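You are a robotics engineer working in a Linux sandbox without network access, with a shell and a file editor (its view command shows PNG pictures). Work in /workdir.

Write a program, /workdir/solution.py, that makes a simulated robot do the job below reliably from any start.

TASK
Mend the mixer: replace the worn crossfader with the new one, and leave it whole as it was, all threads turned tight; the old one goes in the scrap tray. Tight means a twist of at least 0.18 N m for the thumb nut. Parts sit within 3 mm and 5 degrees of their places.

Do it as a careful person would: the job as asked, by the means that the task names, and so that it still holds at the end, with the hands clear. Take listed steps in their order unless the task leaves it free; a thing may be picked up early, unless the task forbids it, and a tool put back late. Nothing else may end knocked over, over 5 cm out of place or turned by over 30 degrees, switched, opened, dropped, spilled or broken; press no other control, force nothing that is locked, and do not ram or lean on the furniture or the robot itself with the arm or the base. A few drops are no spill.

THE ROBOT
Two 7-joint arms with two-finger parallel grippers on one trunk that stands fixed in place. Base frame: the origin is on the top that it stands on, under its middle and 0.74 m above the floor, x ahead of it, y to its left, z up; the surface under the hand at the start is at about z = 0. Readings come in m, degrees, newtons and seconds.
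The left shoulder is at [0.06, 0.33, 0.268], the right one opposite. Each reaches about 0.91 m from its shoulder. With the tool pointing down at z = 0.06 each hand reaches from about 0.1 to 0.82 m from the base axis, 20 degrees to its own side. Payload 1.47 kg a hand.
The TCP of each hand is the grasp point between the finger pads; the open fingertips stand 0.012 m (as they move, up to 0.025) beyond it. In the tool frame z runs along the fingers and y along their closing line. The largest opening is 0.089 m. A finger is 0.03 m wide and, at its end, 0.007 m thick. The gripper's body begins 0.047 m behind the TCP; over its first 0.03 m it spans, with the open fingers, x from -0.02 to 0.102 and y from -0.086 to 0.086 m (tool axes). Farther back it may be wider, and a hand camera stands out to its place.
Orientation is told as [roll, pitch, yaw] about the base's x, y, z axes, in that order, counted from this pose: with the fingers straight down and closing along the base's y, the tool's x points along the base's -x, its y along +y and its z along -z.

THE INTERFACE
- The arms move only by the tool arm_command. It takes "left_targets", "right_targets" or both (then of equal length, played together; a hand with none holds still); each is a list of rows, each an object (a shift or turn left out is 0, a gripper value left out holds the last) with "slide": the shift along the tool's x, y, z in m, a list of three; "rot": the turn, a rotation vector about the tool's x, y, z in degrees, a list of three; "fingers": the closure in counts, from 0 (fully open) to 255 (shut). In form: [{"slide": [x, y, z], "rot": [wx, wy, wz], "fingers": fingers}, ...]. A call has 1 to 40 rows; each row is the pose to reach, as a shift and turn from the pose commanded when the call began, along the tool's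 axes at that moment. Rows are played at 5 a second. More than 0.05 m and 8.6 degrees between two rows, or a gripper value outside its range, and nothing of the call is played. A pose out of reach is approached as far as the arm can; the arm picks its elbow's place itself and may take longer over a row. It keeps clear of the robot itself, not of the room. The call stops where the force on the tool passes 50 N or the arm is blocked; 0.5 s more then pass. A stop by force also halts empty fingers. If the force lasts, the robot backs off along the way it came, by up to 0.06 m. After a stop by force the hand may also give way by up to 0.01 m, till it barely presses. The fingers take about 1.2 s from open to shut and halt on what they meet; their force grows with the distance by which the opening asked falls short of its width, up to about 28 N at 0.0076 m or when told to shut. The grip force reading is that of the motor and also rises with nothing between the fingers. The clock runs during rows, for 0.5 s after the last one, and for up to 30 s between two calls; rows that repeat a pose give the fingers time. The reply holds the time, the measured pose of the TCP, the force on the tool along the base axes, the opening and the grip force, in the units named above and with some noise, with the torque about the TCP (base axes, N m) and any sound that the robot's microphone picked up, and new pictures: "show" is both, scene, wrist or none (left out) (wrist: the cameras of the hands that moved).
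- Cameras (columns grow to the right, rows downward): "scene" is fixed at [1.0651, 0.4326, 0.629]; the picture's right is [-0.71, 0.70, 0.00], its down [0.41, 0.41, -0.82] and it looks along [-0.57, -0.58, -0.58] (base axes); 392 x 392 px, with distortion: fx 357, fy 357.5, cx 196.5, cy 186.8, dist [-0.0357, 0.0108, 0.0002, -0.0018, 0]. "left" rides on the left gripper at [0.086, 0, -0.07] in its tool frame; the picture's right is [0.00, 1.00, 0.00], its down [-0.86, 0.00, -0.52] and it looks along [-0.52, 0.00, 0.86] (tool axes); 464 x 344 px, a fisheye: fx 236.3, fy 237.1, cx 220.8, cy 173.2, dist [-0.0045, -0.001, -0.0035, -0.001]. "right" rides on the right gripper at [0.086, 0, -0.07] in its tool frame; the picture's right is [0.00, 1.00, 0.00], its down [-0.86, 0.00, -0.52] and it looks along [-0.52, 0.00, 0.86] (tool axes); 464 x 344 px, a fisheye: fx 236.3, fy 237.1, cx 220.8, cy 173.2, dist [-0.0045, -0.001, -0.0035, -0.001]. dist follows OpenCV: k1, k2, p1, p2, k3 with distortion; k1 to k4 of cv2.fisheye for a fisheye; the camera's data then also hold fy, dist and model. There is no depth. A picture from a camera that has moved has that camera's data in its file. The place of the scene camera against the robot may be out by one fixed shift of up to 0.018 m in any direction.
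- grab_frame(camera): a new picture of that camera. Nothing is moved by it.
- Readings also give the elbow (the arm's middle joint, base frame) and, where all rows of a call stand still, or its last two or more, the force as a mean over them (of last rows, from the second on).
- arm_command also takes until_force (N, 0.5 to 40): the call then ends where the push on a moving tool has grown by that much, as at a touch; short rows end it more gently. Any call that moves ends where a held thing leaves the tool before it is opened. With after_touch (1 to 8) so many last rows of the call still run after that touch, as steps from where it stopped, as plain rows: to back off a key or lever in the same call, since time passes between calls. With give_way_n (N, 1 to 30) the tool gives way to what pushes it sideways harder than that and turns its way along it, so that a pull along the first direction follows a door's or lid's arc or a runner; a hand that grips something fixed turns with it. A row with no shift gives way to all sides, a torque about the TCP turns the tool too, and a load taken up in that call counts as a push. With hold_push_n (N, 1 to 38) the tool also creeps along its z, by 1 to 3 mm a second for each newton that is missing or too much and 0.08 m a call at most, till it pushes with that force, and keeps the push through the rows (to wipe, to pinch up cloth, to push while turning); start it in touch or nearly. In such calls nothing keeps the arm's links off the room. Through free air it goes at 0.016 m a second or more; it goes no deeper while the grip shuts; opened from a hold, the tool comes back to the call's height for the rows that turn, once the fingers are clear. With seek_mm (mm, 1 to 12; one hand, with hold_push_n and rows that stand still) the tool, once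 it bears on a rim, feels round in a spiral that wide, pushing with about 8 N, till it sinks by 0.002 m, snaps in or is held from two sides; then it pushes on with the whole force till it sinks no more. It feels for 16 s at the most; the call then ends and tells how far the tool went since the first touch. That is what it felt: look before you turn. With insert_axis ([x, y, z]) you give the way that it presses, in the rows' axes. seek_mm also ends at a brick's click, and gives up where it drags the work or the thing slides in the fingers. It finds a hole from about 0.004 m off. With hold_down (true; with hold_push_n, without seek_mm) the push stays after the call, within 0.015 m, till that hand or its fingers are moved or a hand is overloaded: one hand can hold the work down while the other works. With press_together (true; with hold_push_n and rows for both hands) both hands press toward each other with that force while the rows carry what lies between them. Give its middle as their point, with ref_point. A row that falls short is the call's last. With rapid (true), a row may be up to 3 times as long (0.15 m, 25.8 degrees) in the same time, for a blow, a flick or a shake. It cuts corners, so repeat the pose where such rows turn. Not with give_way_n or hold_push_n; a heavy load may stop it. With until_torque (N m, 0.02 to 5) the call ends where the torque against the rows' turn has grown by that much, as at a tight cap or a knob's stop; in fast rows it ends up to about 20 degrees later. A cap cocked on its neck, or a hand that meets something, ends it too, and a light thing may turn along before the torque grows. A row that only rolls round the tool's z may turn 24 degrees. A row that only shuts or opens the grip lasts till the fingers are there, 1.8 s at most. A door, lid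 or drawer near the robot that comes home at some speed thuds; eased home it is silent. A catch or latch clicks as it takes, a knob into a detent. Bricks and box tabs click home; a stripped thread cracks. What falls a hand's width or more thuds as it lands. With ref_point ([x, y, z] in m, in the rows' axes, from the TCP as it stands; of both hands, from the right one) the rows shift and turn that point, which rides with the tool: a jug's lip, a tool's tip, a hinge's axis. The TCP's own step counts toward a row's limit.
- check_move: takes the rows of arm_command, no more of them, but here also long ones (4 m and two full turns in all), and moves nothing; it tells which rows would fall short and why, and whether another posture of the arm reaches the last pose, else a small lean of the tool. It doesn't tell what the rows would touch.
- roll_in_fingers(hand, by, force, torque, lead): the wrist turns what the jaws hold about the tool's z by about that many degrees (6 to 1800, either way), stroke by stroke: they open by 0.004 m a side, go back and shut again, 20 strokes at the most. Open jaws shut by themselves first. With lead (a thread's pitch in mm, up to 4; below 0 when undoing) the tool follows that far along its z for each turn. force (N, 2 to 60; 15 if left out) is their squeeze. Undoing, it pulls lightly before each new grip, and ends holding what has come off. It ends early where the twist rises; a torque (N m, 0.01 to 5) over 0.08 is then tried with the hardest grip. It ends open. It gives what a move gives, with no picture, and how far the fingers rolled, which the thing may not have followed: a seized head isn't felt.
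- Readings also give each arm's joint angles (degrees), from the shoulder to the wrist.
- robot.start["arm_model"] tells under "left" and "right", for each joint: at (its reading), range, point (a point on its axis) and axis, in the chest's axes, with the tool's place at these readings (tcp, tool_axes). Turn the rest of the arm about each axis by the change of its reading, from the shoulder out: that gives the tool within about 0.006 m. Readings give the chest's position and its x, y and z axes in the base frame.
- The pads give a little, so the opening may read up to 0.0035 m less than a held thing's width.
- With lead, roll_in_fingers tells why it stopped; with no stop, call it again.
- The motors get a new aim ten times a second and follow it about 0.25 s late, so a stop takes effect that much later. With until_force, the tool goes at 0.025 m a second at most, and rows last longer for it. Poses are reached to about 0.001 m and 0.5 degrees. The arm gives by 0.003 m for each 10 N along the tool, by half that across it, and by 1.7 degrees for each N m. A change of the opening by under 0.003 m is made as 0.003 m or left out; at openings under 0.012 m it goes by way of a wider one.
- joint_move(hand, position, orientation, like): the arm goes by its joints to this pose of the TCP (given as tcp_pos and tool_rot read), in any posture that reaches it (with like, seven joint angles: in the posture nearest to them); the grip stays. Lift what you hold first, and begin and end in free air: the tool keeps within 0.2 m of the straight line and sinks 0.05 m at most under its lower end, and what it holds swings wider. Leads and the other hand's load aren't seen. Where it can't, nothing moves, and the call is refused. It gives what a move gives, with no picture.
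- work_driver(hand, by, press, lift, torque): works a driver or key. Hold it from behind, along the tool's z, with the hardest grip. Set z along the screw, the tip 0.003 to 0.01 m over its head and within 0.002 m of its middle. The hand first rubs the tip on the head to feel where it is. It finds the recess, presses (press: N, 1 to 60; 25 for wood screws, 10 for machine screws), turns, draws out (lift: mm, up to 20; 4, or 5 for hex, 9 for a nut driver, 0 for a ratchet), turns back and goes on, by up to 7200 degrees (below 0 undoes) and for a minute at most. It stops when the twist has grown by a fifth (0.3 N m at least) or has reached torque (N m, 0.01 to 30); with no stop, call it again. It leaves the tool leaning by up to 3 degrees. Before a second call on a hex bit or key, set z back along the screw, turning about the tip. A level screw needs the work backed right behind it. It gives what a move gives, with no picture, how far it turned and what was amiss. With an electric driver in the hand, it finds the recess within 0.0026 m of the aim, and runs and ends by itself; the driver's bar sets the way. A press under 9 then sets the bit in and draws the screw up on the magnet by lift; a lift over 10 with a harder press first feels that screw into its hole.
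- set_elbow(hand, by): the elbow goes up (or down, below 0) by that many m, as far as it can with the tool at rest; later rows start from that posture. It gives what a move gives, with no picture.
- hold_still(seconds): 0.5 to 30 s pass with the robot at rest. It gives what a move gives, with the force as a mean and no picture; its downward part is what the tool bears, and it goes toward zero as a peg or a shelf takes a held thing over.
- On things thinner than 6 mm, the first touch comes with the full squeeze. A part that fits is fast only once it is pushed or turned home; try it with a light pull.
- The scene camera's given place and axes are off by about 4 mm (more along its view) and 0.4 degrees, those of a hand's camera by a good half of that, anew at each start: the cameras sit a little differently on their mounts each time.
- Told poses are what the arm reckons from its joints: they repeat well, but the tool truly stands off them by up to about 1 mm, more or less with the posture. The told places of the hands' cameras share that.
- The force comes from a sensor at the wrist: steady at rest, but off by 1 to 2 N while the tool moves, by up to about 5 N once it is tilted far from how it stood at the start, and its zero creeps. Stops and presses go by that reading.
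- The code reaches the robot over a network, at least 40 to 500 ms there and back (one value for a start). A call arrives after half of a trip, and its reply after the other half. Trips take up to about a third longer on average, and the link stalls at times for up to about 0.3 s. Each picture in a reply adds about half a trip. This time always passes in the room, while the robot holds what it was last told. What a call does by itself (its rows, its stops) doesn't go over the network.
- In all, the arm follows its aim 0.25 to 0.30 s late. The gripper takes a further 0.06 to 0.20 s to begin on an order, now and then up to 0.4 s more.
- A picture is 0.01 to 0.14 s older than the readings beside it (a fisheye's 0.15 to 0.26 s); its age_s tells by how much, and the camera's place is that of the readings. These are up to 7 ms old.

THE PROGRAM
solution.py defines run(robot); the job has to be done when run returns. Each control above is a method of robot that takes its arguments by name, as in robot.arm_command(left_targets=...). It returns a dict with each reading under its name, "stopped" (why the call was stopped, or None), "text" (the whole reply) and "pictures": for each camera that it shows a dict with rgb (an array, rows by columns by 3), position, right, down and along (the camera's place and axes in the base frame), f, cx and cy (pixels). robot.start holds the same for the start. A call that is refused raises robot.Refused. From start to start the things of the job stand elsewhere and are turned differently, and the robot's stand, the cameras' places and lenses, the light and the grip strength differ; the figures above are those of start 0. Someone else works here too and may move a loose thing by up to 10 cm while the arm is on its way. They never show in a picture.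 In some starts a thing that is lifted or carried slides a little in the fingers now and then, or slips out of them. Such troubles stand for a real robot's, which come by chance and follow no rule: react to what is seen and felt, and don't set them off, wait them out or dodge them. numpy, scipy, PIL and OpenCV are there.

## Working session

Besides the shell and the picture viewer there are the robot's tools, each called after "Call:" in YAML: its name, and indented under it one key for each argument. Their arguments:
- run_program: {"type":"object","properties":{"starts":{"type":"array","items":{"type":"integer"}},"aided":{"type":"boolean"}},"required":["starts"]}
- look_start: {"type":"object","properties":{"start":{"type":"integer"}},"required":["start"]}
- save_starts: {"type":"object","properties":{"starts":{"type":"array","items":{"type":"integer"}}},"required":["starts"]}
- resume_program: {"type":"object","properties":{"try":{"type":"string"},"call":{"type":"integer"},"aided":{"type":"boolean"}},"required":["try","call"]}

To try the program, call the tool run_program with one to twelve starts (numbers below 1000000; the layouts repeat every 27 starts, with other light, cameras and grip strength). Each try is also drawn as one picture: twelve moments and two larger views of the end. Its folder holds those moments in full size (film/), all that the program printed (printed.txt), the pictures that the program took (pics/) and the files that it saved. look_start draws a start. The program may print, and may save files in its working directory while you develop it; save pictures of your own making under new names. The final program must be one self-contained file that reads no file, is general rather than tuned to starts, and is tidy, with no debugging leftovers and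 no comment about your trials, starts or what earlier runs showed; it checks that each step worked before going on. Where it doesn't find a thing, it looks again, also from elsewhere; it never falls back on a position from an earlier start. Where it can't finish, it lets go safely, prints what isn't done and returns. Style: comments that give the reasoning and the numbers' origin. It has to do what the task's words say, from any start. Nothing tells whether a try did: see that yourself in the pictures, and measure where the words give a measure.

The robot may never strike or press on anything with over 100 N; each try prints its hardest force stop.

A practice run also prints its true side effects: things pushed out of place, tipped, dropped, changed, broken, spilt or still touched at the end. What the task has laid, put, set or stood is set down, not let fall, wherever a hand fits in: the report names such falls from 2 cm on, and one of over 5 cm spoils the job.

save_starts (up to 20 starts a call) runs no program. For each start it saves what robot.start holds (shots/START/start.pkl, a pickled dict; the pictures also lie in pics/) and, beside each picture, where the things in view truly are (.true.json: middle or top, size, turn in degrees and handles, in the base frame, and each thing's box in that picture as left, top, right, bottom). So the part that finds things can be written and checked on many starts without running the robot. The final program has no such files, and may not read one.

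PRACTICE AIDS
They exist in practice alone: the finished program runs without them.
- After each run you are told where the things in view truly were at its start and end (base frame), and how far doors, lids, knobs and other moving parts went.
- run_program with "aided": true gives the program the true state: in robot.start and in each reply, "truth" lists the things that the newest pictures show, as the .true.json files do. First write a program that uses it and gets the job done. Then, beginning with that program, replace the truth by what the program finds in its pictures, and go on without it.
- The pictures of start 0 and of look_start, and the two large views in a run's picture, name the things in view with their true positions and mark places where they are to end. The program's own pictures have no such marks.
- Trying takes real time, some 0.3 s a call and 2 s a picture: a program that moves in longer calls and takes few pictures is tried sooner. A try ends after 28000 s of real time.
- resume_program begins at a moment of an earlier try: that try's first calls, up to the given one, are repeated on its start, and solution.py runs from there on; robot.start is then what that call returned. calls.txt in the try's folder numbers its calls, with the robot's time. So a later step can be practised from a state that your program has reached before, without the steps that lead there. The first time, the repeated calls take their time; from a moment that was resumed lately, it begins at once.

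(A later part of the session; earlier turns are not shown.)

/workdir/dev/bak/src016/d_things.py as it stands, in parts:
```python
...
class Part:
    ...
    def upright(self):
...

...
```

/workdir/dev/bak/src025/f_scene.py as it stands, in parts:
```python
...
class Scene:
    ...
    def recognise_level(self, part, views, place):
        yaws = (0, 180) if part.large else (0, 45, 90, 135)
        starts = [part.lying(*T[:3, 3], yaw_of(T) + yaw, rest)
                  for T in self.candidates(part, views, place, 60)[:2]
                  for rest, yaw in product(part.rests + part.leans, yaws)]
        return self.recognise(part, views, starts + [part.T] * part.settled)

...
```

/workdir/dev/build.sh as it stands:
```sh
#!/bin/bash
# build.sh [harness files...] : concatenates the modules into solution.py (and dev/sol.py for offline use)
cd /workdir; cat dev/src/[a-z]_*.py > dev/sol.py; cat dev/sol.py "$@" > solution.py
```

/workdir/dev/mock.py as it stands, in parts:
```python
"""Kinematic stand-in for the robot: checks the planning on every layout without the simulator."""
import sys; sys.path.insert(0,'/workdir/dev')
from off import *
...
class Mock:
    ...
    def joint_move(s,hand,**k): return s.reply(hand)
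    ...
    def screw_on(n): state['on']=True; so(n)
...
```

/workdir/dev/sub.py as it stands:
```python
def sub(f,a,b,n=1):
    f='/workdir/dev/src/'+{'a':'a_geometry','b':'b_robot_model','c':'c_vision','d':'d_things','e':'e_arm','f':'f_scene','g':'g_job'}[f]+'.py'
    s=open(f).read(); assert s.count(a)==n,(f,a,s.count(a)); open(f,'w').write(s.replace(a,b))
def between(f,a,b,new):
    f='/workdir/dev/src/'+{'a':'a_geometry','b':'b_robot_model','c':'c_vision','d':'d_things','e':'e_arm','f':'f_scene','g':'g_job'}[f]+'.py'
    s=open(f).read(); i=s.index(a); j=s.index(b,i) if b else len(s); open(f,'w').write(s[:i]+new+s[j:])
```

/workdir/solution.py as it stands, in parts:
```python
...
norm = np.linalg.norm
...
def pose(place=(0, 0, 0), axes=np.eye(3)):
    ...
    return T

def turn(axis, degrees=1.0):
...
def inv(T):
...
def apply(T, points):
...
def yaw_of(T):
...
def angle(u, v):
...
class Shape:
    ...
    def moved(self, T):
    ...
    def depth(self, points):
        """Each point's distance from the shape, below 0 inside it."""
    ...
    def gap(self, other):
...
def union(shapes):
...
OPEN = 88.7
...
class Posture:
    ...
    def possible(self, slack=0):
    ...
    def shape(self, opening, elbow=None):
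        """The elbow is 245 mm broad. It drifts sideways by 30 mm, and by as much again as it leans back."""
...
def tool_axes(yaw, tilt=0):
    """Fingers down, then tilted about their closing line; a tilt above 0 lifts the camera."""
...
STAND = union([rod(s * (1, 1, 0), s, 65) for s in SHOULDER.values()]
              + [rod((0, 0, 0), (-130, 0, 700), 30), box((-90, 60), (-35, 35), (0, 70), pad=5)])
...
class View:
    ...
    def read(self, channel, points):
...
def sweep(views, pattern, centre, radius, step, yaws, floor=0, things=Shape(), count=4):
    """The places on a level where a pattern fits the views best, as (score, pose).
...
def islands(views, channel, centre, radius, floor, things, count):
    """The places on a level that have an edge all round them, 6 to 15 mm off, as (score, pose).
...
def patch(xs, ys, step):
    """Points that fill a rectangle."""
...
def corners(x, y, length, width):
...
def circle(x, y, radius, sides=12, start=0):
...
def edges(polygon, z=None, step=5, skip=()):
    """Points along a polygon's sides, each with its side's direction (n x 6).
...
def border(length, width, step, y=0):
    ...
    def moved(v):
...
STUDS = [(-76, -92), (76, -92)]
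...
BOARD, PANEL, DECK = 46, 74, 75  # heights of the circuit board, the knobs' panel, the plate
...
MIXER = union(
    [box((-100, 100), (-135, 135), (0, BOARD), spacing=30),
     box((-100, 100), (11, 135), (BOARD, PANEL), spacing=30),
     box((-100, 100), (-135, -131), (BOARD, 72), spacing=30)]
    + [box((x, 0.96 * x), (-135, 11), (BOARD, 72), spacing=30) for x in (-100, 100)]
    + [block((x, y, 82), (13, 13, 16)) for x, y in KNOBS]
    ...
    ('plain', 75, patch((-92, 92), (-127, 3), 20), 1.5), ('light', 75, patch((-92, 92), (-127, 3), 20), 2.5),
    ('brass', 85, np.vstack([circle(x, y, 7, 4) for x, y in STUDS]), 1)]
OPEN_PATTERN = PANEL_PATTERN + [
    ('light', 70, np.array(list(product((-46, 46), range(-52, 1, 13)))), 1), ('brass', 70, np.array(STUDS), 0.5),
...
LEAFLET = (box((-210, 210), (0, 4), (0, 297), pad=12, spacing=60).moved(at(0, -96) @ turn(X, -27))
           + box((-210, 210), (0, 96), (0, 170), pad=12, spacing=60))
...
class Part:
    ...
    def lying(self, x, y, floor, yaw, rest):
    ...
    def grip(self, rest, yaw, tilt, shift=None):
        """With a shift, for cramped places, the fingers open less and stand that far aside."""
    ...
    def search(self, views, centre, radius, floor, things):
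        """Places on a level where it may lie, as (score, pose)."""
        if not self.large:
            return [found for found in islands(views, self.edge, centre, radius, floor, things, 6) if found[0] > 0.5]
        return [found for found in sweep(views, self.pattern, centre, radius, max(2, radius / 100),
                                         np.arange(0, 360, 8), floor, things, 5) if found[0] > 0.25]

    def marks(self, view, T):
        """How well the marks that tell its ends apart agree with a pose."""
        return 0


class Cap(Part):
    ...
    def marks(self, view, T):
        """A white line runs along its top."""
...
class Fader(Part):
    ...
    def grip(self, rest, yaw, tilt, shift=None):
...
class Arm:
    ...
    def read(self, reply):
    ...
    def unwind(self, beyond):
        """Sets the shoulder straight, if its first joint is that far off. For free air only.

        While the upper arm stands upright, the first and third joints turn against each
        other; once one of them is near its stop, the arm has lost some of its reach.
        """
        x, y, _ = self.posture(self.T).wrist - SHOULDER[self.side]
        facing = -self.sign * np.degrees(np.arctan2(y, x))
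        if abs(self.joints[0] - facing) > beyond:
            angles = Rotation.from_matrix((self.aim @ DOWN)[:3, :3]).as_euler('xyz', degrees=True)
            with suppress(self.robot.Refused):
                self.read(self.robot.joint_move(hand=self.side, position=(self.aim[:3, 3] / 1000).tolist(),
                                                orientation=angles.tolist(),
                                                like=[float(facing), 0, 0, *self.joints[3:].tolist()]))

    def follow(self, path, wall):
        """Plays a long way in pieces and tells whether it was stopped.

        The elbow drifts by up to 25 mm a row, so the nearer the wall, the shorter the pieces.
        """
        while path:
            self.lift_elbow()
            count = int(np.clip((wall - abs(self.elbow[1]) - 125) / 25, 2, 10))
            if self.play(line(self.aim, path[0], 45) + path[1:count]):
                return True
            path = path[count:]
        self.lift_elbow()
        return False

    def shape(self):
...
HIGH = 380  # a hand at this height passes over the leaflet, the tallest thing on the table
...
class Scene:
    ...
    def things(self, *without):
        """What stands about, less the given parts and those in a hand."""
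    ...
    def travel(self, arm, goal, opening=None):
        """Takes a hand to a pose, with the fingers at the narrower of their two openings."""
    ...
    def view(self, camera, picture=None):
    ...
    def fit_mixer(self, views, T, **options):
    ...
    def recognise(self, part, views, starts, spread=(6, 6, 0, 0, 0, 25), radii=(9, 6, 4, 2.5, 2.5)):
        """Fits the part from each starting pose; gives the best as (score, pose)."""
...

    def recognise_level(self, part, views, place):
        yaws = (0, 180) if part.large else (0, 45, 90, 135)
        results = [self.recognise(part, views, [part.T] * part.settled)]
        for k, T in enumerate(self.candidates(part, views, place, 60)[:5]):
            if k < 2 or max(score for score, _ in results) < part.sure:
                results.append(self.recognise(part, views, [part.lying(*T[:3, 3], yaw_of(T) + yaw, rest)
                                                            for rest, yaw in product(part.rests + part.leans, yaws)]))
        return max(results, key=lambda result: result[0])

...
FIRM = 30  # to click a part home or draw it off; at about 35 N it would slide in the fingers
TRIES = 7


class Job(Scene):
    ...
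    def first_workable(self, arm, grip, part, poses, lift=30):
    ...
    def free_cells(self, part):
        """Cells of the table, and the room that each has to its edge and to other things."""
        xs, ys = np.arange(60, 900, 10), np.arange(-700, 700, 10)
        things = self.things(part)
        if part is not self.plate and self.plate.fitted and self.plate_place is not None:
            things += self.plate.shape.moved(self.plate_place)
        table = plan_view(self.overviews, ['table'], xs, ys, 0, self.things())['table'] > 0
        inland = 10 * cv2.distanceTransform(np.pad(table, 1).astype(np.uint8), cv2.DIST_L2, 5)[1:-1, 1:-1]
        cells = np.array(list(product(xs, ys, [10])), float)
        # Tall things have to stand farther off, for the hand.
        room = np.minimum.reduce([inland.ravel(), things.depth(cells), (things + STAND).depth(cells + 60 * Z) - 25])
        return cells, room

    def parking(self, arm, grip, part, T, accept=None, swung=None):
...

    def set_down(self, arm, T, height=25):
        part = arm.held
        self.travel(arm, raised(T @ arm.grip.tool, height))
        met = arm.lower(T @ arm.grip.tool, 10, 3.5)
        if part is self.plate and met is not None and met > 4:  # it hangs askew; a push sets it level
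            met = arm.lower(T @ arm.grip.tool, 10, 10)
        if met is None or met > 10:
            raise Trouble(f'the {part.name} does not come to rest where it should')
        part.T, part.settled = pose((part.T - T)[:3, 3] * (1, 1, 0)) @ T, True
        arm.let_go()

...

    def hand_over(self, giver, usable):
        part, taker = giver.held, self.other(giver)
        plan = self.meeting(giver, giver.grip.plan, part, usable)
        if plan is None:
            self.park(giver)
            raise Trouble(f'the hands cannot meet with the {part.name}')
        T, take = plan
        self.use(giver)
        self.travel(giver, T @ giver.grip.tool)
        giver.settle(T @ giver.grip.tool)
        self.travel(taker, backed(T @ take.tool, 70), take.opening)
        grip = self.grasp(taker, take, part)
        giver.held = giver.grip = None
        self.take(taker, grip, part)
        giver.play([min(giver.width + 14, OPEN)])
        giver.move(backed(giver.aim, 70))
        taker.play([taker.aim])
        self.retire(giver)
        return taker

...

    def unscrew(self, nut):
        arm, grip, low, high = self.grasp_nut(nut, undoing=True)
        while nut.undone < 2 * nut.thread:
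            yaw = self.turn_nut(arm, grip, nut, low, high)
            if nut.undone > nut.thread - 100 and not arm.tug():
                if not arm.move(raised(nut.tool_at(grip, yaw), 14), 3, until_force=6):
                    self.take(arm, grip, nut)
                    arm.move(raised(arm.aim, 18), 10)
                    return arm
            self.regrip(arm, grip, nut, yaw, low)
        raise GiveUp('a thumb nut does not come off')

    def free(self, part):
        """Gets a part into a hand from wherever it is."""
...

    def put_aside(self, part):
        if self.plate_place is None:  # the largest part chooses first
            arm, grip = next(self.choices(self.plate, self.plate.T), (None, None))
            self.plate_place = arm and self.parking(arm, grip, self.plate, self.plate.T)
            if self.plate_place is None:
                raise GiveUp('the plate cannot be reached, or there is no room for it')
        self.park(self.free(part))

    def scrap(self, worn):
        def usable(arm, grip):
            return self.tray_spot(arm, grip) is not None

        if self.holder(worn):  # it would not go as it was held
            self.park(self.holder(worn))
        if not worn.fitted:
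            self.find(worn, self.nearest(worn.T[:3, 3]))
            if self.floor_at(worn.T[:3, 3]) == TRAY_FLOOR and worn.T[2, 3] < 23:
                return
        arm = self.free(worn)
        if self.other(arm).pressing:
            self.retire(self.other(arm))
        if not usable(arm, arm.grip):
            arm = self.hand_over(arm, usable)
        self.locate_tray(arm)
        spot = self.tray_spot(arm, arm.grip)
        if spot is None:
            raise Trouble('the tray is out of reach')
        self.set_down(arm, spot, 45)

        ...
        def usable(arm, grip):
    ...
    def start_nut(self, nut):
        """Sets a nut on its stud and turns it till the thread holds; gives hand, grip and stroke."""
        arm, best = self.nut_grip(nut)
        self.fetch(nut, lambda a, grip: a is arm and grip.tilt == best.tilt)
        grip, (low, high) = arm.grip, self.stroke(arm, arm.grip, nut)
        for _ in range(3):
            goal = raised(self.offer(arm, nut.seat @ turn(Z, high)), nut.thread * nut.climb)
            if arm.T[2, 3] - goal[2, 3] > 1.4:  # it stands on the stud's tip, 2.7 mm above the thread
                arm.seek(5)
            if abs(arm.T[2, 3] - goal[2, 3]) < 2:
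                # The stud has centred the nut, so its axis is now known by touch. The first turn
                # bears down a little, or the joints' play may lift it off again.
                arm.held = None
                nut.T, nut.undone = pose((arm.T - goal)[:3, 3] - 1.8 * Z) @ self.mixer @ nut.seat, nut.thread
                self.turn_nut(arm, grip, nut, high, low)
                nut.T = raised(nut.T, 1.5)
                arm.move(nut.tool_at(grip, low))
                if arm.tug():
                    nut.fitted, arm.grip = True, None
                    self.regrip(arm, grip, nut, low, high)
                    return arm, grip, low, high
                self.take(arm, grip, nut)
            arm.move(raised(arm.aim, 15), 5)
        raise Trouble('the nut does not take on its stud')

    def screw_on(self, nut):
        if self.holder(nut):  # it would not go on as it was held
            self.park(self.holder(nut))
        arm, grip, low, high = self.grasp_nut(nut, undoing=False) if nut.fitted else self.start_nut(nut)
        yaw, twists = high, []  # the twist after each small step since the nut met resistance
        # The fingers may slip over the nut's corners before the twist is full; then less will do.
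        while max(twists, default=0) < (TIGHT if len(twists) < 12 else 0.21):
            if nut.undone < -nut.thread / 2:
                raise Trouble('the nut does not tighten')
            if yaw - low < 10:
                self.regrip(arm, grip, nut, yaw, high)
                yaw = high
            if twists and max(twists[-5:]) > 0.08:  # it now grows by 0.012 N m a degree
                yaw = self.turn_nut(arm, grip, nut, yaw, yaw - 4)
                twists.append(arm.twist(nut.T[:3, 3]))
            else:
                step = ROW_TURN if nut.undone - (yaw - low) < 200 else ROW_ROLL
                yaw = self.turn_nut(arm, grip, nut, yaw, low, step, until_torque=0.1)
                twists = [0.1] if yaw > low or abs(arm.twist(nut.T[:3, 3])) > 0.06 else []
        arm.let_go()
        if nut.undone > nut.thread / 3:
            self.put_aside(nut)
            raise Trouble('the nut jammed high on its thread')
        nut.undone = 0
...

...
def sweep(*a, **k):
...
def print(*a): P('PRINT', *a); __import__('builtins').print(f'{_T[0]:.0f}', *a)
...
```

```bash
cd /workdir; dev/build.sh; awk 'length>105 {print FILENAME":"FNR": "length": "$0}' dev/src/*.py | cut -c9-190; python3 - <<'EOF'
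import ast,collections,re
src=open('/workdir/solution.py').read(); t=ast.parse(src)
words=collections.Counter(re.findall(r'\w+',re.sub(r'#.*','',src)))
defs=set()
for n in ast.walk(t):
    if isinstance(n,(ast.FunctionDef,ast.ClassDef)): defs.add(n.name)
    if isinstance(n,ast.Name) and isinstance(n.ctx,ast.Store): defs.add(n.id)
    if isinstance(n,ast.Attribute) and isinstance(n.ctx,ast.Store): defs.add(n.attr)
    if isinstance(n,ast.alias): defs.add((n.asname or n.name).split('.')[0])
print('once:',[d for d in defs if words[d]<2])
for f in ast.walk(t):
    if isinstance(f,ast.FunctionDef):
        loads={n.id for n in ast.walk(f) if isinstance(n,ast.Name) and isinstance(n.ctx,ast.Load)}
        st={n.id for n in ast.walk(f) if isinstance(n,ast.Name) and isinstance(n.ctx,ast.Store)}|{a.arg for a in f.args.args}
        u=st-loads-{'_','self'}
        if u: print(f.name,u)
EOF
grep -n "def edges\|border(.*y=" solution.py; grep -c "" solution.py; grep -n -i "start [0-9]\|layout\|trial\|earlier run\|debug" solution.py
```

```text
b_robot_model.py:76: 108:         """The elbow is 245 mm broad. It drifts sideways by 30 mm, and by as much again as it leans back."""
d_things.py:50: 109:     ('plain', 75, patch((-92, 92), (-127, 3), 20), 1.5), ('light', 75, patch((-92, 92), (-127, 3), 20), 2.5),
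d_things.py:53: 113:     ('light', 70, np.array(list(product((-46, 46), range(-52, 1, 13)))), 1), ('brass', 70, np.array(STUDS), 0.5),
d_things.py:167: 117:             return [found for found in islands(views, self.edge, centre, radius, floor, things, 6) if found[0] > 0.5]
d_things.py:229: 112:         hole, rim = (view.read('shade', apply(T, np.c_[circle(0, 0, r), np.full(12, end)])) for r in (0.6, 3.6))
d_things.py:237: 114:     pattern = [('plain', 3, patch((-92, 92), (-65, 65), 22), 2), ('light', 3, patch((-92, 92), (-65, 65), 22), 1),
e_arm.py:179: 107:                 self.read(self.robot.joint_move(hand=self.side, position=(self.aim[:3, 3] / 1000).tolist(),
f_scene.py:181: 106:             sights = sorted((sight for sight in sights if slant <= angle(apply(axes, sight[1]), -Z) < 40),
f_scene.py:202: 108:                 self.travel(arm, pose((x, arm.sign * y, HIGH)) @ tool_axes(180 - arm.sign * 10, tilt), OPEN)
f_scene.py:229: 107:             beyond = np.array(list(product(range(0, 900, 30), [arm.sign * (end + 70)], range(0, 300, 20))))
f_scene.py:282: 107:             T, _, _, mount = self.fit_mixer(views, self.mixer, mount=True, spread=(0.1, 0.1, 0, 0, 0, 0.1))
f_scene.py:338: 116:         known = union([LEAFLET.moved(self.leaflet), MIXER.moved(self.mixer)] + [p.shape.moved(p.T) for p in others])
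f_scene.py:346: 109:                 if abs(level - floor) < 15 and (part.large or all(norm((T - U)[:2, 3]) > 12 for U in taken)):
f_scene.py:368: 118:                                                             for rest, yaw in product(part.rests + part.leans, yaws)]))
f_scene.py:424: 113:         T, share, count, _ = fit([view], part.outline, inv(arm.grip.tool), part.colour, (3, 0.5, 3, 0.3, 4, 0.5))
g_job.py:49: 108:         return self.first_workable(arm, grip, part, [self.mixer @ part.seat @ turn(Z, yaw) for yaw in yaws])
g_job.py:91: 106:         inland = 10 * cv2.distanceTransform(np.pad(table, 1).astype(np.uint8), cv2.DIST_L2, 5)[1:-1, 1:-1]
g_job.py:94: 116:         room = np.minimum.reduce([inland.ravel(), things.depth(cells), (things + STAND).depth(cells + 60 * Z) - 25])
g_job.py:140: 108:         takes = sorted((take for take in takes if usable(taker, take)), key=lambda take: abs(take.tilt))[:3]
g_job.py:156: 107:                 if (all(p.possible() and p.shape(OPEN).gap(obstacles) > 18 for side in sides for p in side)
g_job.py:282: 113:             spots += [(x, y, DECK) for x in (-85, 85) for y in (-55, -10)] + [(x, -120, DECK) for x in (-40, 40)]
g_job.py:496: 109:                 nut.T, nut.undone = pose((arm.T - goal)[:3, 3] - 1.8 * Z) @ self.mixer @ nut.seat, nut.thread
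once: ['__add__', 'run']
advance {'rest'}
grip_yaws {'T'}
vertices {'T'}
marks {'view', 'T'}
span {'axis'}
grip_yaws {'T'}
outline {'view', 'T'}
righting {'arm'}
435:def edges(polygon, z=None, step=5, skip=()):
449:def border(length, width, step, y=0):
2024
```

```bash
cd /workdir; cp -r dev/src dev/bak/src031; cat > /tmp/e1.py <<'EOF'
import sys; sys.path.insert(0,'/workdir/dev')
from sub import *
sub('b', '''        """The elbow is 245 mm broad. It drifts sideways by 30 mm, and by as much again as it leans back."""''',
 '''        """The elbow is 245 mm broad, and drifts sideways by 30 mm more than it leans back."""''')
sub('c', """def border(length, width, step, y=0):
    return edges(corners(0, y, length, width), 0, step)[:, :2]""", """def border(length, width, step):
    return edges(corners(0, 0, length, width), 0, step)[:, :2]""")
sub('d', "2.5),\n    ('brass', 85", "2.5),\n    ('brass', 85")
sub('d', "20), 1.5), ('light', 75, patch((-92, 92)", "20), 1.5),\n    ('light', 75, patch((-92, 92)")
sub('d', "13)))), 1), ('brass', 70, np.array(STUDS), 0.5),\n    ('plain', 46, patch((-60, 60), (-110, -60), 20), -1), ('light'", "13)))), 1),\n    ('brass', 70, np.array(STUDS), 0.5),\n    ('plain', 46, patch((-60, 60), (-110, -60), 20), -1),\n    ('light'")
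between('d', "        if not self.large:\n            return [found for found in islands", "    def marks(self, view, T):", """        if self.large:
            step, yaws = max(2, radius / 100), np.arange(0, 360, 8)
            least, found = 0.25, sweep(views, self.pattern, centre, radius, step, yaws, floor, things, 5)
        else:
            least, found = 0.5, islands(views, self.edge, centre, radius, floor, things, 6)
        return [(score, T) for score, T in found if score > least]

""")
sub('d', "        hole, rim = (view.read('shade', apply(T, np.c_[circle(0, 0, r), np.full(12, end)])) for r in (0.6, 3.6))",
 "        hole, rim = (view.read('shade', apply(T, np.c_[circle(0, 0, radius), np.full(12, end)]))\n                     for radius in (0.6, 3.6))")
sub('d', """22), 2), ('light', 3, patch((-92, 92), (-65, 65), 22), 1),
               ('plain', 3, border(222, 168, 20), -2), ('light'""", """22), 2),
               ('light', 3, patch((-92, 92), (-65, 65), 22), 1),
               ('plain', 3, border(222, 168, 20), -2),
               ('light'""")
between('e', "            with suppress(self.robot.Refused):\n                self.read(self.robot.joint_move", "    def follow(", """            with suppress(self.robot.Refused):
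                self.read(self.robot.joint_move(
                    hand=self.side, position=(self.aim[:3, 3] / 1000).tolist(),
                    orientation=angles.tolist(), like=[float(facing), 0, 0, *self.joints[3:].tolist()]))

""")
sub('f', """            sights = sorted((sight for sight in sights if slant <= angle(apply(axes, sight[1]), -Z) < 40),
                            key=lambda sight: sight[0])
""", """            sights = [sight for sight in sights if slant <= angle(apply(axes, sight[1]), -Z) < 40]
            sights.sort(key=lambda sight: sight[0])
""")
sub('f', """                self.travel(arm, pose((x, arm.sign * y, HIGH)) @ tool_axes(180 - arm.sign * 10, tilt), OPEN)
""", """                T = pose((x, arm.sign * y, HIGH)) @ tool_axes(180 - arm.sign * 10, tilt)
                self.travel(arm, T, OPEN)
""")
sub('f', """            beyond = np.array(list(product(range(0, 900, 30), [arm.sign * (end + 70)], range(0, 300, 20))))
""", """            beyond = np.array([(x, arm.sign * (end + 70), z)
                               for x in range(0, 900, 30) for z in range(0, 300, 20)])
""")
sub('f', "self.fit_mixer(views, self.mixer, mount=True, spread=(0.1, 0.1, 0, 0, 0, 0.1))", "self.fit_mixer(views, self.mixer, mount=True,\n                                            spread=(0.1, 0.1, 0, 0, 0, 0.1))")
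sub('f', "        known = union([LEAFLET.moved(self.leaflet), MIXER.moved(self.mixer)] + [p.shape.moved(p.T) for p in others])",
 "        known = (LEAFLET.moved(self.leaflet) + MIXER.moved(self.mixer)\n                 + union(p.shape.moved(p.T) for p in others))")
sub('f', """                if abs(level - floor) < 15 and (part.large or all(norm((T - U)[:2, 3]) > 12 for U in taken)):
""", """                unclaimed = part.large or all(norm((T - U)[:2, 3]) > 12 for U in taken)
                if abs(level - floor) < 15 and unclaimed:
""")
sub('f', """                results.append(self.recognise(part, views, [part.lying(*T[:3, 3], yaw_of(T) + yaw, rest)
                                                            for rest, yaw in product(part.rests + part.leans, yaws)]))
""", """                starts = [part.lying(*T[:3, 3], yaw_of(T) + yaw, rest)
                          for rest, yaw in product(part.rests + part.leans, yaws)]
                results.append(self.recognise(part, views, starts))
""")
sub('f', "    def recognise_level(self, part, views, place):\n", "    def recognise_level(self, part, views, place):\n        \"\"\"Tries the likeliest spots near a place, with the part on each of its faces.\"\"\"\n")
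sub('f', "inv(arm.grip.tool), part.colour, (3, 0.5, 3, 0.3, 4, 0.5))", "inv(arm.grip.tool), part.colour,\n                                 spread=(3, 0.5, 3, 0.3, 4, 0.5))")
sub('g', """        return self.first_workable(arm, grip, part, [self.mixer @ part.seat @ turn(Z, yaw) for yaw in yaws])
""", """        seats = [self.mixer @ part.seat @ turn(Z, yaw) for yaw in yaws]
        return self.first_workable(arm, grip, part, seats)
""")
sub('g', """        inland = 10 * cv2.distanceTransform(np.pad(table, 1).astype(np.uint8), cv2.DIST_L2, 5)[1:-1, 1:-1]
""", """        inland = cv2.distanceTransform(np.pad(table, 1).astype(np.uint8), cv2.DIST_L2, 5)[1:-1, 1:-1]
""")
sub('g', """        # Tall things have to stand farther off, for the hand.
        room = np.minimum.reduce([inland.ravel(), things.depth(cells), (things + STAND).depth(cells + 60 * Z) - 25])
        return cells, room
""", """        tall = (things + STAND).depth(cells + 60 * Z) - 25  # these have to stand farther off, for the hand
        return cells, np.minimum.reduce([10 * inland.ravel(), things.depth(cells), tall])
""")
sub('g', """        takes = sorted((take for take in takes if usable(taker, take)), key=lambda take: abs(take.tilt))[:3]
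        for take, z in product(takes, (90,""", """        takes = sorted((take for take in takes if usable(taker, take)), key=lambda take: abs(take.tilt))
        for take, z in product(takes[:3], (90,""")
sub('g', """all(p.possible() and p.shape(OPEN).gap(obstacles) > 18 for side in sides for p in side)""", """all(p.possible() and p.shape(OPEN).gap(obstacles) > 18 for p in chain(*sides))""")
sub('g', """            spots += [(x, y, DECK) for x in (-85, 85) for y in (-55, -10)] + [(x, -120, DECK) for x in (-40, 40)]
""", """            spots += [(x, y, DECK) for x in (-85, 85) for y in (-55, -10)]
            spots += [(x, -120, DECK) for x in (-40, 40)]
""")
sub('g', """                arm.held = None
                nut.T, nut.undone = pose((arm.T - goal)[:3, 3] - 1.8 * Z) @ self.mixer @ nut.seat, nut.thread
""", """                arm.held, nut.undone = None, nut.thread
                nut.T = pose((arm.T - goal)[:3, 3] - 1.8 * Z) @ self.mixer @ nut.seat
""")
# explanations
sub('g', "    def hand_over(self, giver, usable):\n", "    def hand_over(self, giver, usable):\n        \"\"\"Passes a fader to the other hand in a usable grip; that is how it is turned upright.\"\"\"\n")
sub('g', "    def set_down(self, arm, T, height=25):\n", "    def set_down(self, arm, T, height=25):\n        \"\"\"Lowers the held part to T, and lets go only once it bears there.\"\"\"\n")
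sub('g', "    def unscrew(self, nut):\n", "    def unscrew(self, nut):\n        \"\"\"Turns stroke by stroke; near the thread's end a light pull tells when the nut is free.\"\"\"\n")
sub('g', "    def screw_on(self, nut):\n", "    def screw_on(self, nut):\n        \"\"\"Runs a nut down its stud, then tightens it in small steps till the twist is read.\"\"\"\n")
sub('g', "    def scrap(self, worn):\n", "    def scrap(self, worn):\n        \"\"\"Sets the worn fader down in the tray, unless it is seen to lie there already.\"\"\"\n")
sub('g', "    def put_aside(self, part):\n", "    def put_aside(self, part):\n        \"\"\"Takes a part off the mixer and sets it on a free spot of the table.\"\"\"\n")
sub('g', "TRIES = 7\n", "TRIES = 7  # for each step; from the third on, things are looked at from other sides\n")
EOF
python3 /tmp/e1.py; dev/build.sh; awk 'length>105 {print FILENAME":"FNR": "length": "$0}' dev/src/*.py | cut -c9-190; python3 -c "import ast;ast.parse(open('solution.py').read())"; grep -n "border(" solution.py | grep -v "def " | grep -E "border\([^)]*,[^)]*,[^)]*,[^)]*\)"; OMP_NUM_THREADS=1 timeout 400 python3 dev/mock.py 0 3 7 10 20 25 | cut -c1-60
```

```text
g_job.py:94: 107:         tall = (things + STAND).depth(cells + 60 * Z) - 25  # these have to stand farther off, for the hand
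3 ok 911s cpu 28 | h20s440(-28,25) L|h35s419(-28,55) R|h35s4
0 ok 891s cpu 33 | h20s550(0,25) L|h35s472(0,55) L|h35s472(0
7 ok 1137s cpu 28 | h20s534(0,25) L|h35s475(-85,55) L|h35s45
10 ok 1061s cpu 35 | h20s535(28,25) R|R|h35s483(28,55) R|<27
20 ok 961s cpu 23 | h65s586(-40,-120) L|L|L|<270> L|<140> L1
25 ok 1164s cpu 35 | h35s241(-28,55) L|h50s223(-40,-120) R|h
```

```bash
cd /workdir; cat > /tmp/e1.py <<'EOF'
import sys; sys.path.insert(0,'/workdir/dev')
from sub import *
sub('g', """        tall = (things + STAND).depth(cells + 60 * Z) - 25  # these have to stand farther off, for the hand
""", """        # Tall things have to stand farther off, for the hand.
        tall = (things + STAND).depth(cells + 60 * Z) - 25
""")
EOF
python3 /tmp/e1.py; dev/build.sh; python3 -c "import ast;ast.parse(open('solution.py').read())"; cmp solution.py dev/sol.py && grep -c "truth\|open(" solution.py; md5sum solution.py; cp solution.py dev/bak/final_a.py; ls runs | grep -E "start2[0-2][0-9]$"; ls shots | xargs
```

```text
0
b314efee2205c2801e890f664b55bafa  solution.py
0 1 10 11 12 13 14 15 16 17 18 19 2 20 21 22 23 24 25 26 27 3 38 4 44 5 52 6 7 71 79 8 9 98
```

Call:
run_program:
  starts: [200,201,202,203,204,205,206,207,208,209,210,211]

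```text
start 200: the program ran to its end; ended at 1151 s after 505 calls; force stops 0; side effects: none; picture: runs/031_start200/film.png
truly, at the start (base frame, m): scratch mixer middle [0.609, 0.136, 0.045], turned 57.0 degrees; fader plate middle [0.661, 0.103, 0.085], turned 57.0 degrees; new crossfader middle [0.724, -0.145, 0.013], turned -114.0 degrees; thumb nut middle [0.646, 0.023, 0.082], turned 57.0 degrees; thumb nut middle [0.728, 0.151, 0.082], turned 57.0 degrees; channel fader cap middle [0.606, 0.083, 0.086], turned 57.0 degrees; channel fader cap middle [0.656, 0.161, 0.086], turned 57.0 degrees; crossfader cap middle [0.685, 0.088, 0.086], turned 57.0 degrees; scrap top [0.55, -0.21, 0.004], turned 90.0 degrees; leaflet middle [0.295, -0.074, 0.133], turned 84.0 degrees; scrap tray middle [0.55, -0.21, 0.015], turned 90.0 degrees; packing block middle [0.695, -0.105, 0.007], turned 77.0 degrees
truly, at the end (base frame, m): scratch mixer middle [0.609, 0.136, 0.045], turned 57.0 degrees; fader plate middle [0.66, 0.103, 0.085], turned 57.0 degrees; new crossfader middle [0.684, 0.087, 0.063], turned 57.0 degrees; thumb nut middle [0.645, 0.022, 0.082], turned 173.0 degrees; thumb nut middle [0.727, 0.15, 0.082], turned -168.0 degrees; channel fader cap middle [0.605, 0.083, 0.086], turned 57.0 degrees; channel fader cap middle [0.655, 0.161, 0.086], turned 57.0 degrees; crossfader cap middle [0.684, 0.087, 0.086], turned 57.0 degrees; worn crossfader middle [0.539, -0.211, 0.013], turned -92.0 degrees; scrap top [0.55, -0.21, 0.004], turned 90.0 degrees
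The crossfader is replaced.

start 201: the program ran to its end; ended at 1115 s after 567 calls; force stops 0; side effects: none; picture: runs/031_start201/film.png
truly, at the start (base frame, m): scratch mixer middle [0.586, 0.098, 0.045], turned 67.0 degrees; fader plate middle [0.643, 0.074, 0.085], turned 67.0 degrees; new crossfader middle [0.78, -0.136, 0.009], turned 30.0 degrees; thumb nut middle [0.642, -0.007, 0.082], turned 67.0 degrees; thumb nut middle [0.7, 0.133, 0.082], turned 67.0 degrees; channel fader cap middle [0.592, 0.046, 0.086], turned 67.0 degrees; channel fader cap middle [0.627, 0.131, 0.086], turned 67.0 degrees; crossfader cap middle [0.669, 0.063, 0.086], turned 67.0 degrees; scrap top [0.55, -0.21, 0.004], turned 90.0 degrees; leaflet middle [0.304, -0.035, 0.133], turned 89.0 degrees; scrap tray middle [0.55, -0.21, 0.015], turned 90.0 degrees; packing block middle [0.7, -0.19, 0.007], turned 90.0 degrees
truly, at the end (base frame, m): scratch mixer middle [0.585, 0.101, 0.045], turned 68.0 degrees; fader plate middle [0.642, 0.078, 0.085], turned 68.0 degrees; new crossfader middle [0.669, 0.067, 0.063], turned 68.0 degrees; thumb nut middle [0.643, -0.004, 0.082], turned 105.0 degrees; thumb nut middle [0.699, 0.138, 0.082], turned -158.0 degrees; channel fader cap middle [0.593, 0.048, 0.086], turned 68.0 degrees; channel fader cap middle [0.626, 0.134, 0.086], turned 69.0 degrees; crossfader cap middle [0.669, 0.068, 0.086], turned 69.0 degrees; worn crossfader middle [0.535, -0.211, 0.013], turned 92.0 degrees; scrap top [0.55, -0.21, 0.004], turned 90.0 degrees
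Trying again: the fader plate does not go home
The crossfader is replaced.

start 202: the program ran to its end; ended at 1096 s after 553 calls; force stops 0; side effects: none; picture: runs/031_start202/film.png
truly, at the start (base frame, m): scratch mixer middle [0.567, 0.186, 0.045], turned 59.0 degrees; fader plate middle [0.621, 0.154, 0.085], turned 59.0 degrees; new crossfader middle [0.776, -0.205, 0.009], turned 122.0 degrees; thumb nut middle [0.608, 0.073, 0.082], turned 59.0 degrees; thumb nut middle [0.685, 0.204, 0.082], turned 59.0 degrees; channel fader cap middle [0.566, 0.133, 0.086], turned 59.0 degrees; channel fader cap middle [0.613, 0.212, 0.086], turned 59.0 degrees; crossfader cap middle [0.645, 0.14, 0.086], turned 59.0 degrees; scrap top [0.566, -0.117, 0.004], turned 102.0 degrees; leaflet middle [0.28, -0.024, 0.133], turned 90.0 degrees; scrap tray middle [0.566, -0.117, 0.015], turned 102.0 degrees; packing block middle [0.7, -0.19, 0.007], turned 90.0 degrees
truly, at the end (base frame, m): scratch mixer middle [0.567, 0.186, 0.045], turned 59.0 degrees; fader plate middle [0.621, 0.154, 0.085], turned 59.0 degrees; new crossfader middle [0.645, 0.14, 0.063], turned 59.0 degrees; thumb nut middle [0.607, 0.073, 0.082], turned -154.0 degrees; thumb nut middle [0.685, 0.204, 0.082], turned 56.0 degrees; channel fader cap middle [0.566, 0.133, 0.086], turned 59.0 degrees; channel fader cap middle [0.613, 0.212, 0.086], turned 59.0 degrees; crossfader cap middle [0.645, 0.139, 0.086], turned 59.0 degrees; worn crossfader middle [0.564, -0.118, 0.028], turned -80.0 degrees; scrap top [0.566, -0.117, 0.004], turned 102.0 degrees
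Trying again: the channel fader cap slipped from the fingers
The crossfader is replaced.

start 203: the program ran to its end; ended at 1064 s after 494 calls; force stops 0; side effects: none; picture: runs/031_start203/film.png
truly, at the start (base frame, m): scratch mixer middle [0.553, 0.207, 0.045], turned 144.0 degrees; fader plate middle [0.59, 0.257, 0.085], turned 144.0 degrees; new crossfader middle [0.607, -0.276, 0.009], turned 113.0 degrees; thumb nut middle [0.669, 0.236, 0.082], turned 144.0 degrees; thumb nut middle [0.547, 0.326, 0.082], turned 144.0 degrees; channel fader cap middle [0.606, 0.201, 0.086], turned 144.0 degrees; channel fader cap middle [0.532, 0.255, 0.086], turned 144.0 degrees; crossfader cap middle [0.607, 0.279, 0.086], turned 144.0 degrees; scrap top [0.551, -0.115, 0.004], turned -46.0 degrees; leaflet middle [0.272, -0.02, 0.133], turned 88.0 degrees; scrap tray middle [0.551, -0.115, 0.015], turned -46.0 degrees; packing block middle [0.7, -0.19, 0.007], turned 90.0 degrees
truly, at the end (base frame, m): scratch mixer middle [0.549, 0.207, 0.045], turned 145.0 degrees; fader plate middle [0.584, 0.258, 0.085], turned 145.0 degrees; new crossfader middle [0.601, 0.281, 0.063], turned 145.0 degrees; thumb nut middle [0.664, 0.239, 0.082], turned 118.0 degrees; thumb nut middle [0.54, 0.326, 0.082], turned 145.0 degrees; channel fader cap middle [0.602, 0.202, 0.086], turned 145.0 degrees; channel fader cap middle [0.526, 0.255, 0.086], turned 145.0 degrees; crossfader cap middle [0.601, 0.281, 0.086], turned 145.0 degrees; worn crossfader middle [0.552, -0.12, 0.028], turned 132.0 degrees; scrap top [0.551, -0.115, 0.004], turned -46.0 degrees
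Trying again: the fingers did not close on the new crossfader
The crossfader is replaced.

start 204: the program ran to its end; ended at 1099 s after 543 calls; force stops 0; side effects: none; picture: runs/031_start204/film.png
truly, at the start (base frame, m): scratch mixer middle [0.598, 0.094, 0.045], turned 73.0 degrees; fader plate middle [0.657, 0.076, 0.085], turned 73.0 degrees; new crossfader middle [0.797, -0.139, 0.009], turned -12.0 degrees; thumb nut middle [0.664, -0.005, 0.082], turned 73.0 degrees; thumb nut middle [0.708, 0.14, 0.082], turned 73.0 degrees; channel fader cap middle [0.61, 0.043, 0.086], turned 73.0 degrees; channel fader cap middle [0.637, 0.131, 0.086], turned 73.0 degrees; crossfader cap middle [0.684, 0.068, 0.086], turned 73.0 degrees; scrap top [0.55, -0.21, 0.004], turned 90.0 degrees; leaflet middle [0.297, 0.121, 0.133], turned 94.0 degrees; scrap tray middle [0.55, -0.21, 0.015], turned 90.0 degrees; packing block middle [0.7, -0.19, 0.007], turned 90.0 degrees
truly, at the end (base frame, m): scratch mixer middle [0.597, 0.095, 0.045], turned 73.0 degrees; fader plate middle [0.655, 0.077, 0.085], turned 73.0 degrees; new crossfader middle [0.683, 0.068, 0.063], turned 73.0 degrees; thumb nut middle [0.663, -0.005, 0.082], turned 55.0 degrees; thumb nut middle [0.707, 0.141, 0.082], turned -162.0 degrees; channel fader cap middle [0.608, 0.043, 0.086], turned 73.0 degrees; channel fader cap middle [0.635, 0.131, 0.086], turned 73.0 degrees; crossfader cap middle [0.683, 0.069, 0.086], turned 73.0 degrees; worn crossfader middle [0.531, -0.211, 0.013], turned 92.0 degrees; scrap top [0.55, -0.21, 0.004], turned 90.0 degrees
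The crossfader is replaced.

start 205: the program ran to its end; ended at 1018 s after 466 calls; force stops 0; side effects: none; picture: runs/031_start205/film.png
truly, at the start (base frame, m): scratch mixer middle [0.576, 0.169, 0.045], turned 38.0 degrees; fader plate middle [0.614, 0.121, 0.085], turned 38.0 degrees; new crossfader middle [0.712, -0.086, 0.009], turned -17.0 degrees; thumb nut middle [0.573, 0.05, 0.082], turned 38.0 degrees; thumb nut middle [0.692, 0.144, 0.082], turned 38.0 degrees; channel fader cap middle [0.556, 0.12, 0.086], turned 38.0 degrees; channel fader cap middle [0.628, 0.178, 0.086], turned 38.0 degrees; crossfader cap middle [0.632, 0.099, 0.086], turned 38.0 degrees; scrap top [0.55, -0.21, 0.004], turned 90.0 degrees; leaflet middle [0.261, 0.05, 0.133], turned 88.0 degrees; scrap tray middle [0.55, -0.21, 0.015], turned 90.0 degrees
truly, at the end (base frame, m): scratch mixer middle [0.575, 0.169, 0.045], turned 38.0 degrees; fader plate middle [0.613, 0.12, 0.085], turned 38.0 degrees; new crossfader middle [0.63, 0.098, 0.063], turned 38.0 degrees; thumb nut middle [0.571, 0.05, 0.082], turned 23.0 degrees; thumb nut middle [0.691, 0.143, 0.082], turned 39.0 degrees; channel fader cap middle [0.554, 0.12, 0.086], turned 38.0 degrees; channel fader cap middle [0.627, 0.177, 0.086], turned 38.0 degrees; crossfader cap middle [0.63, 0.098, 0.086], turned 38.0 degrees; worn crossfader middle [0.533, -0.21, 0.013], turned -93.0 degrees; scrap top [0.55, -0.21, 0.004], turned 90.0 degrees
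The crossfader is replaced.

start 206: the program ran to its end; ended at 64 s after 24 calls; force stops 0; side effects: none; picture: runs/031_start206/film.png
truly, at the start (base frame, m): scratch mixer middle [0.616, 0.195, 0.045], turned 133.0 degrees; fader plate middle [0.661, 0.237, 0.085], turned 133.0 degrees; thumb nut middle [0.735, 0.201, 0.082], turned 133.0 degrees; thumb nut middle [0.632, 0.313, 0.082], turned 133.0 degrees; channel fader cap middle [0.666, 0.179, 0.086], turned 133.0 degrees; channel fader cap middle [0.604, 0.246, 0.086], turned 133.0 degrees; crossfader cap middle [0.682, 0.256, 0.086], turned 133.0 degrees; scrap top [0.55, -0.11, 0.004], turned 90.0 degrees; leaflet middle [0.63, -0.144, 0.115], turned -59.0 degrees; scrap tray middle [0.55, -0.11, 0.015], turned 90.0 degrees; packing block middle [0.7, -0.09, 0.007], turned 90.0 degrees
truly, at the end (base frame, m): scratch mixer middle [0.616, 0.195, 0.045], turned 133.0 degrees; fader plate middle [0.661, 0.237, 0.085], turned 133.0 degrees; thumb nut middle [0.735, 0.201, 0.082], turned 133.0 degrees; thumb nut middle [0.632, 0.313, 0.082], turned 133.0 degrees; channel fader cap middle [0.666, 0.179, 0.086], turned 133.0 degrees; channel fader cap middle [0.604, 0.246, 0.086], turned 133.0 degrees; crossfader cap middle [0.682, 0.256, 0.086], turned 133.0 degrees; leaflet middle [0.63, -0.144, 0.115], turned -59.0 degrees
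Stopped: the mixer, the tray and the new crossfader were not all to be seen. Not done: take off a crossfader cap; take off a channel fader cap; take off a channel fader cap; take off a thumb nut; take off a thumb nut; take off the plate; put the worn crossfader in the tray; fit the new crossfader; put the plate back; tighten a thumb nut; tighten a thumb nut; put a channel fader cap back; put a channel fader cap back; put a crossfader cap back

start 207: the program ran to its end; ended at 989 s after 476 calls; force stops 0; side effects: none; picture: runs/031_start207/film.png
truly, at the start (base frame, m): scratch mixer middle [0.575, 0.179, 0.045], turned 80.0 degrees; fader plate middle [0.636, 0.168, 0.085], turned 80.0 degrees; new crossfader middle [0.522, -0.006, 0.009], turned -113.0 degrees; thumb nut middle [0.652, 0.088, 0.082], turned 80.0 degrees; thumb nut middle [0.679, 0.238, 0.082], turned 80.0 degrees; channel fader cap middle [0.592, 0.129, 0.086], turned 80.0 degrees; channel fader cap middle [0.609, 0.22, 0.086], turned 80.0 degrees; crossfader cap middle [0.663, 0.163, 0.086], turned 80.0 degrees; scrap top [0.576, -0.173, 0.004], turned -86.0 degrees; leaflet middle [0.275, 0.033, 0.133], turned 90.0 degrees; scrap tray middle [0.576, -0.173, 0.015], turned -86.0 degrees; packing block middle [0.7, -0.19, 0.007], turned 90.0 degrees
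truly, at the end (base frame, m): scratch mixer middle [0.574, 0.181, 0.045], turned 80.0 degrees; fader plate middle [0.635, 0.17, 0.085], turned 80.0 degrees; new crossfader middle [0.663, 0.166, 0.063], turned 80.0 degrees; thumb nut middle [0.652, 0.09, 0.082], turned 27.0 degrees; thumb nut middle [0.678, 0.24, 0.082], turned 102.0 degrees; channel fader cap middle [0.592, 0.131, 0.086], turned 80.0 degrees; channel fader cap middle [0.608, 0.222, 0.086], turned 80.0 degrees; crossfader cap middle [0.663, 0.165, 0.086], turned 81.0 degrees; worn crossfader middle [0.561, -0.175, 0.013], turned 92.0 degrees; scrap top [0.576, -0.173, 0.004], turned -86.0 degrees
The crossfader is replaced.

start 208: the program ran to its end; ended at 1388 s after 593 calls; force stops 0; side effects: none; picture: runs/031_start208/film.png
truly, at the start (base frame, m): scratch mixer middle [0.617, -0.022, 0.045], turned 134.0 degrees; fader plate middle [0.661, 0.021, 0.085], turned 134.0 degrees; new crossfader middle [0.715, -0.401, 0.009], turned -16.0 degrees; thumb nut middle [0.736, -0.013, 0.082], turned 134.0 degrees; thumb nut middle [0.63, 0.096, 0.082], turned 134.0 degrees; channel fader cap middle [0.668, -0.037, 0.086], turned 134.0 degrees; channel fader cap middle [0.604, 0.029, 0.086], turned 134.0 degrees; crossfader cap middle [0.681, 0.04, 0.086], turned 134.0 degrees; scrap top [0.55, -0.31, 0.004], turned 90.0 degrees; leaflet middle [0.284, -0.006, 0.133], turned 88.0 degrees; scrap tray middle [0.55, -0.31, 0.015], turned 90.0 degrees; packing block middle [0.7, -0.29, 0.007], turned 90.0 degrees
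truly, at the end (base frame, m): scratch mixer middle [0.617, -0.022, 0.045], turned 134.0 degrees; fader plate middle [0.662, 0.02, 0.085], turned 134.0 degrees; new crossfader middle [0.682, 0.04, 0.063], turned 134.0 degrees; thumb nut middle [0.736, -0.013, 0.082], turned -26.0 degrees; thumb nut middle [0.63, 0.096, 0.082], turned 115.0 degrees; channel fader cap middle [0.668, -0.037, 0.086], turned 135.0 degrees; channel fader cap middle [0.604, 0.029, 0.086], turned 134.0 degrees; crossfader cap middle [0.682, 0.04, 0.086], turned 135.0 degrees; worn crossfader middle [0.545, -0.311, 0.013], turned -88.0 degrees; scrap top [0.55, -0.31, 0.004], turned 90.0 degrees; scrap tray middle [0.55, -0.31, 0.015], turned 90.0 degrees
The crossfader is replaced.

start 209: the program ran to its end; ended at 1199 s after 523 calls; force stops 0; side effects: none; picture: runs/031_start209/film.png
truly, at the start (base frame, m): scratch mixer middle [0.638, 0.173, 0.045], turned 38.0 degrees; fader plate middle [0.676, 0.124, 0.085], turned 38.0 degrees; new crossfader middle [0.59, -0.047, 0.009], turned 175.0 degrees; thumb nut middle [0.635, 0.054, 0.082], turned 38.0 degrees; thumb nut middle [0.755, 0.148, 0.082], turned 38.0 degrees; channel fader cap middle [0.618, 0.124, 0.086], turned 38.0 degrees; channel fader cap middle [0.69, 0.181, 0.086], turned 38.0 degrees; crossfader cap middle [0.694, 0.102, 0.086], turned 38.0 degrees; scrap top [0.55, -0.21, 0.004], turned 90.0 degrees; leaflet middle [0.283, 0.01, 0.133], turned 89.0 degrees; scrap tray middle [0.55, -0.21, 0.015], turned 90.0 degrees
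truly, at the end (base frame, m): scratch mixer middle [0.636, 0.173, 0.045], turned 37.0 degrees; fader plate middle [0.674, 0.124, 0.085], turned 37.0 degrees; new crossfader middle [0.691, 0.101, 0.063], turned 37.0 degrees; thumb nut middle [0.632, 0.054, 0.082], turned 26.0 degrees; thumb nut middle [0.752, 0.146, 0.082], turned 135.0 degrees; channel fader cap middle [0.615, 0.124, 0.086], turned 37.0 degrees; channel fader cap middle [0.688, 0.18, 0.086], turned 37.0 degrees; crossfader cap middle [0.691, 0.101, 0.086], turned 38.0 degrees; worn crossfader middle [0.537, -0.214, 0.013], turned -88.0 degrees; scrap top [0.55, -0.21, 0.004], turned 90.0 degrees
The crossfader is replaced.

start 210: the program ran to its end; ended at 1135 s after 526 calls; force stops 0; side effects: none; picture: runs/031_start210/film.png
truly, at the start (base frame, m): scratch mixer middle [0.601, 0.099, 0.045], turned 63.0 degrees; fader plate middle [0.656, 0.071, 0.085], turned 63.0 degrees; new crossfader middle [0.779, -0.164, 0.009], turned -160.0 degrees; thumb nut middle [0.648, -0.01, 0.082], turned 63.0 degrees; thumb nut middle [0.718, 0.125, 0.082], turned 63.0 degrees; channel fader cap middle [0.603, 0.046, 0.086], turned 63.0 degrees; channel fader cap middle [0.645, 0.128, 0.086], turned 63.0 degrees; crossfader cap middle [0.681, 0.058, 0.086], turned 63.0 degrees; scrap top [0.526, -0.181, 0.004], turned -164.0 degrees; leaflet middle [0.306, -0.008, 0.133], turned 85.0 degrees; scrap tray middle [0.526, -0.181, 0.015], turned -164.0 degrees
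truly, at the end (base frame, m): scratch mixer middle [0.601, 0.101, 0.045], turned 63.0 degrees; fader plate middle [0.656, 0.073, 0.085], turned 63.0 degrees; new crossfader middle [0.681, 0.06, 0.063], turned 63.0 degrees; thumb nut middle [0.649, -0.009, 0.082], turned 71.0 degrees; thumb nut middle [0.717, 0.127, 0.082], turned 34.0 degrees; channel fader cap middle [0.603, 0.048, 0.086], turned 63.0 degrees; channel fader cap middle [0.645, 0.13, 0.086], turned 63.0 degrees; crossfader cap middle [0.681, 0.06, 0.086], turned 63.0 degrees; worn crossfader middle [0.525, -0.177, 0.028], turned 16.0 degrees; scrap top [0.526, -0.181, 0.004], turned -164.0 degrees
The crossfader is replaced.

start 211: the program ran to its end; ended at 1135 s after 503 calls; force stops 0; side effects: none; picture: runs/031_start211/film.png
truly, at the start (base frame, m): scratch mixer middle [0.585, 0.052, 0.045], turned 73.0 degrees; fader plate middle [0.644, 0.034, 0.085], turned 73.0 degrees; new crossfader middle [0.778, -0.149, 0.009], turned -127.0 degrees; thumb nut middle [0.651, -0.047, 0.082], turned 73.0 degrees; thumb nut middle [0.696, 0.098, 0.082], turned 73.0 degrees; channel fader cap middle [0.596, 0.001, 0.086], turned 73.0 degrees; channel fader cap middle [0.624, 0.089, 0.086], turned 73.0 degrees; crossfader cap middle [0.671, 0.026, 0.086], turned 73.0 degrees; scrap top [0.55, -0.21, 0.004], turned 90.0 degrees; leaflet middle [0.281, -0.024, 0.133], turned 90.0 degrees; scrap tray middle [0.55, -0.21, 0.015], turned 90.0 degrees; packing block middle [0.7, -0.19, 0.007], turned 90.0 degrees
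truly, at the end (base frame, m): scratch mixer middle [0.585, 0.052, 0.045], turned 73.0 degrees; fader plate middle [0.644, 0.034, 0.085], turned 72.0 degrees; new crossfader middle [0.671, 0.025, 0.063], turned 73.0 degrees; thumb nut middle [0.65, -0.048, 0.082], turned 83.0 degrees; thumb nut middle [0.696, 0.097, 0.082], turned -160.0 degrees; channel fader cap middle [0.596, 0.001, 0.086], turned 73.0 degrees; channel fader cap middle [0.624, 0.088, 0.086], turned 72.0 degrees; crossfader cap middle [0.671, 0.025, 0.086], turned 72.0 degrees; worn crossfader middle [0.535, -0.212, 0.013], turned 92.0 degrees; scrap top [0.55, -0.21, 0.004], turned 90.0 degrees
Trying again: the thumb nut slipped from the fingers
Trying again: the thumb nut is on its seat, and may be fast there
The crossfader is replaced.
```

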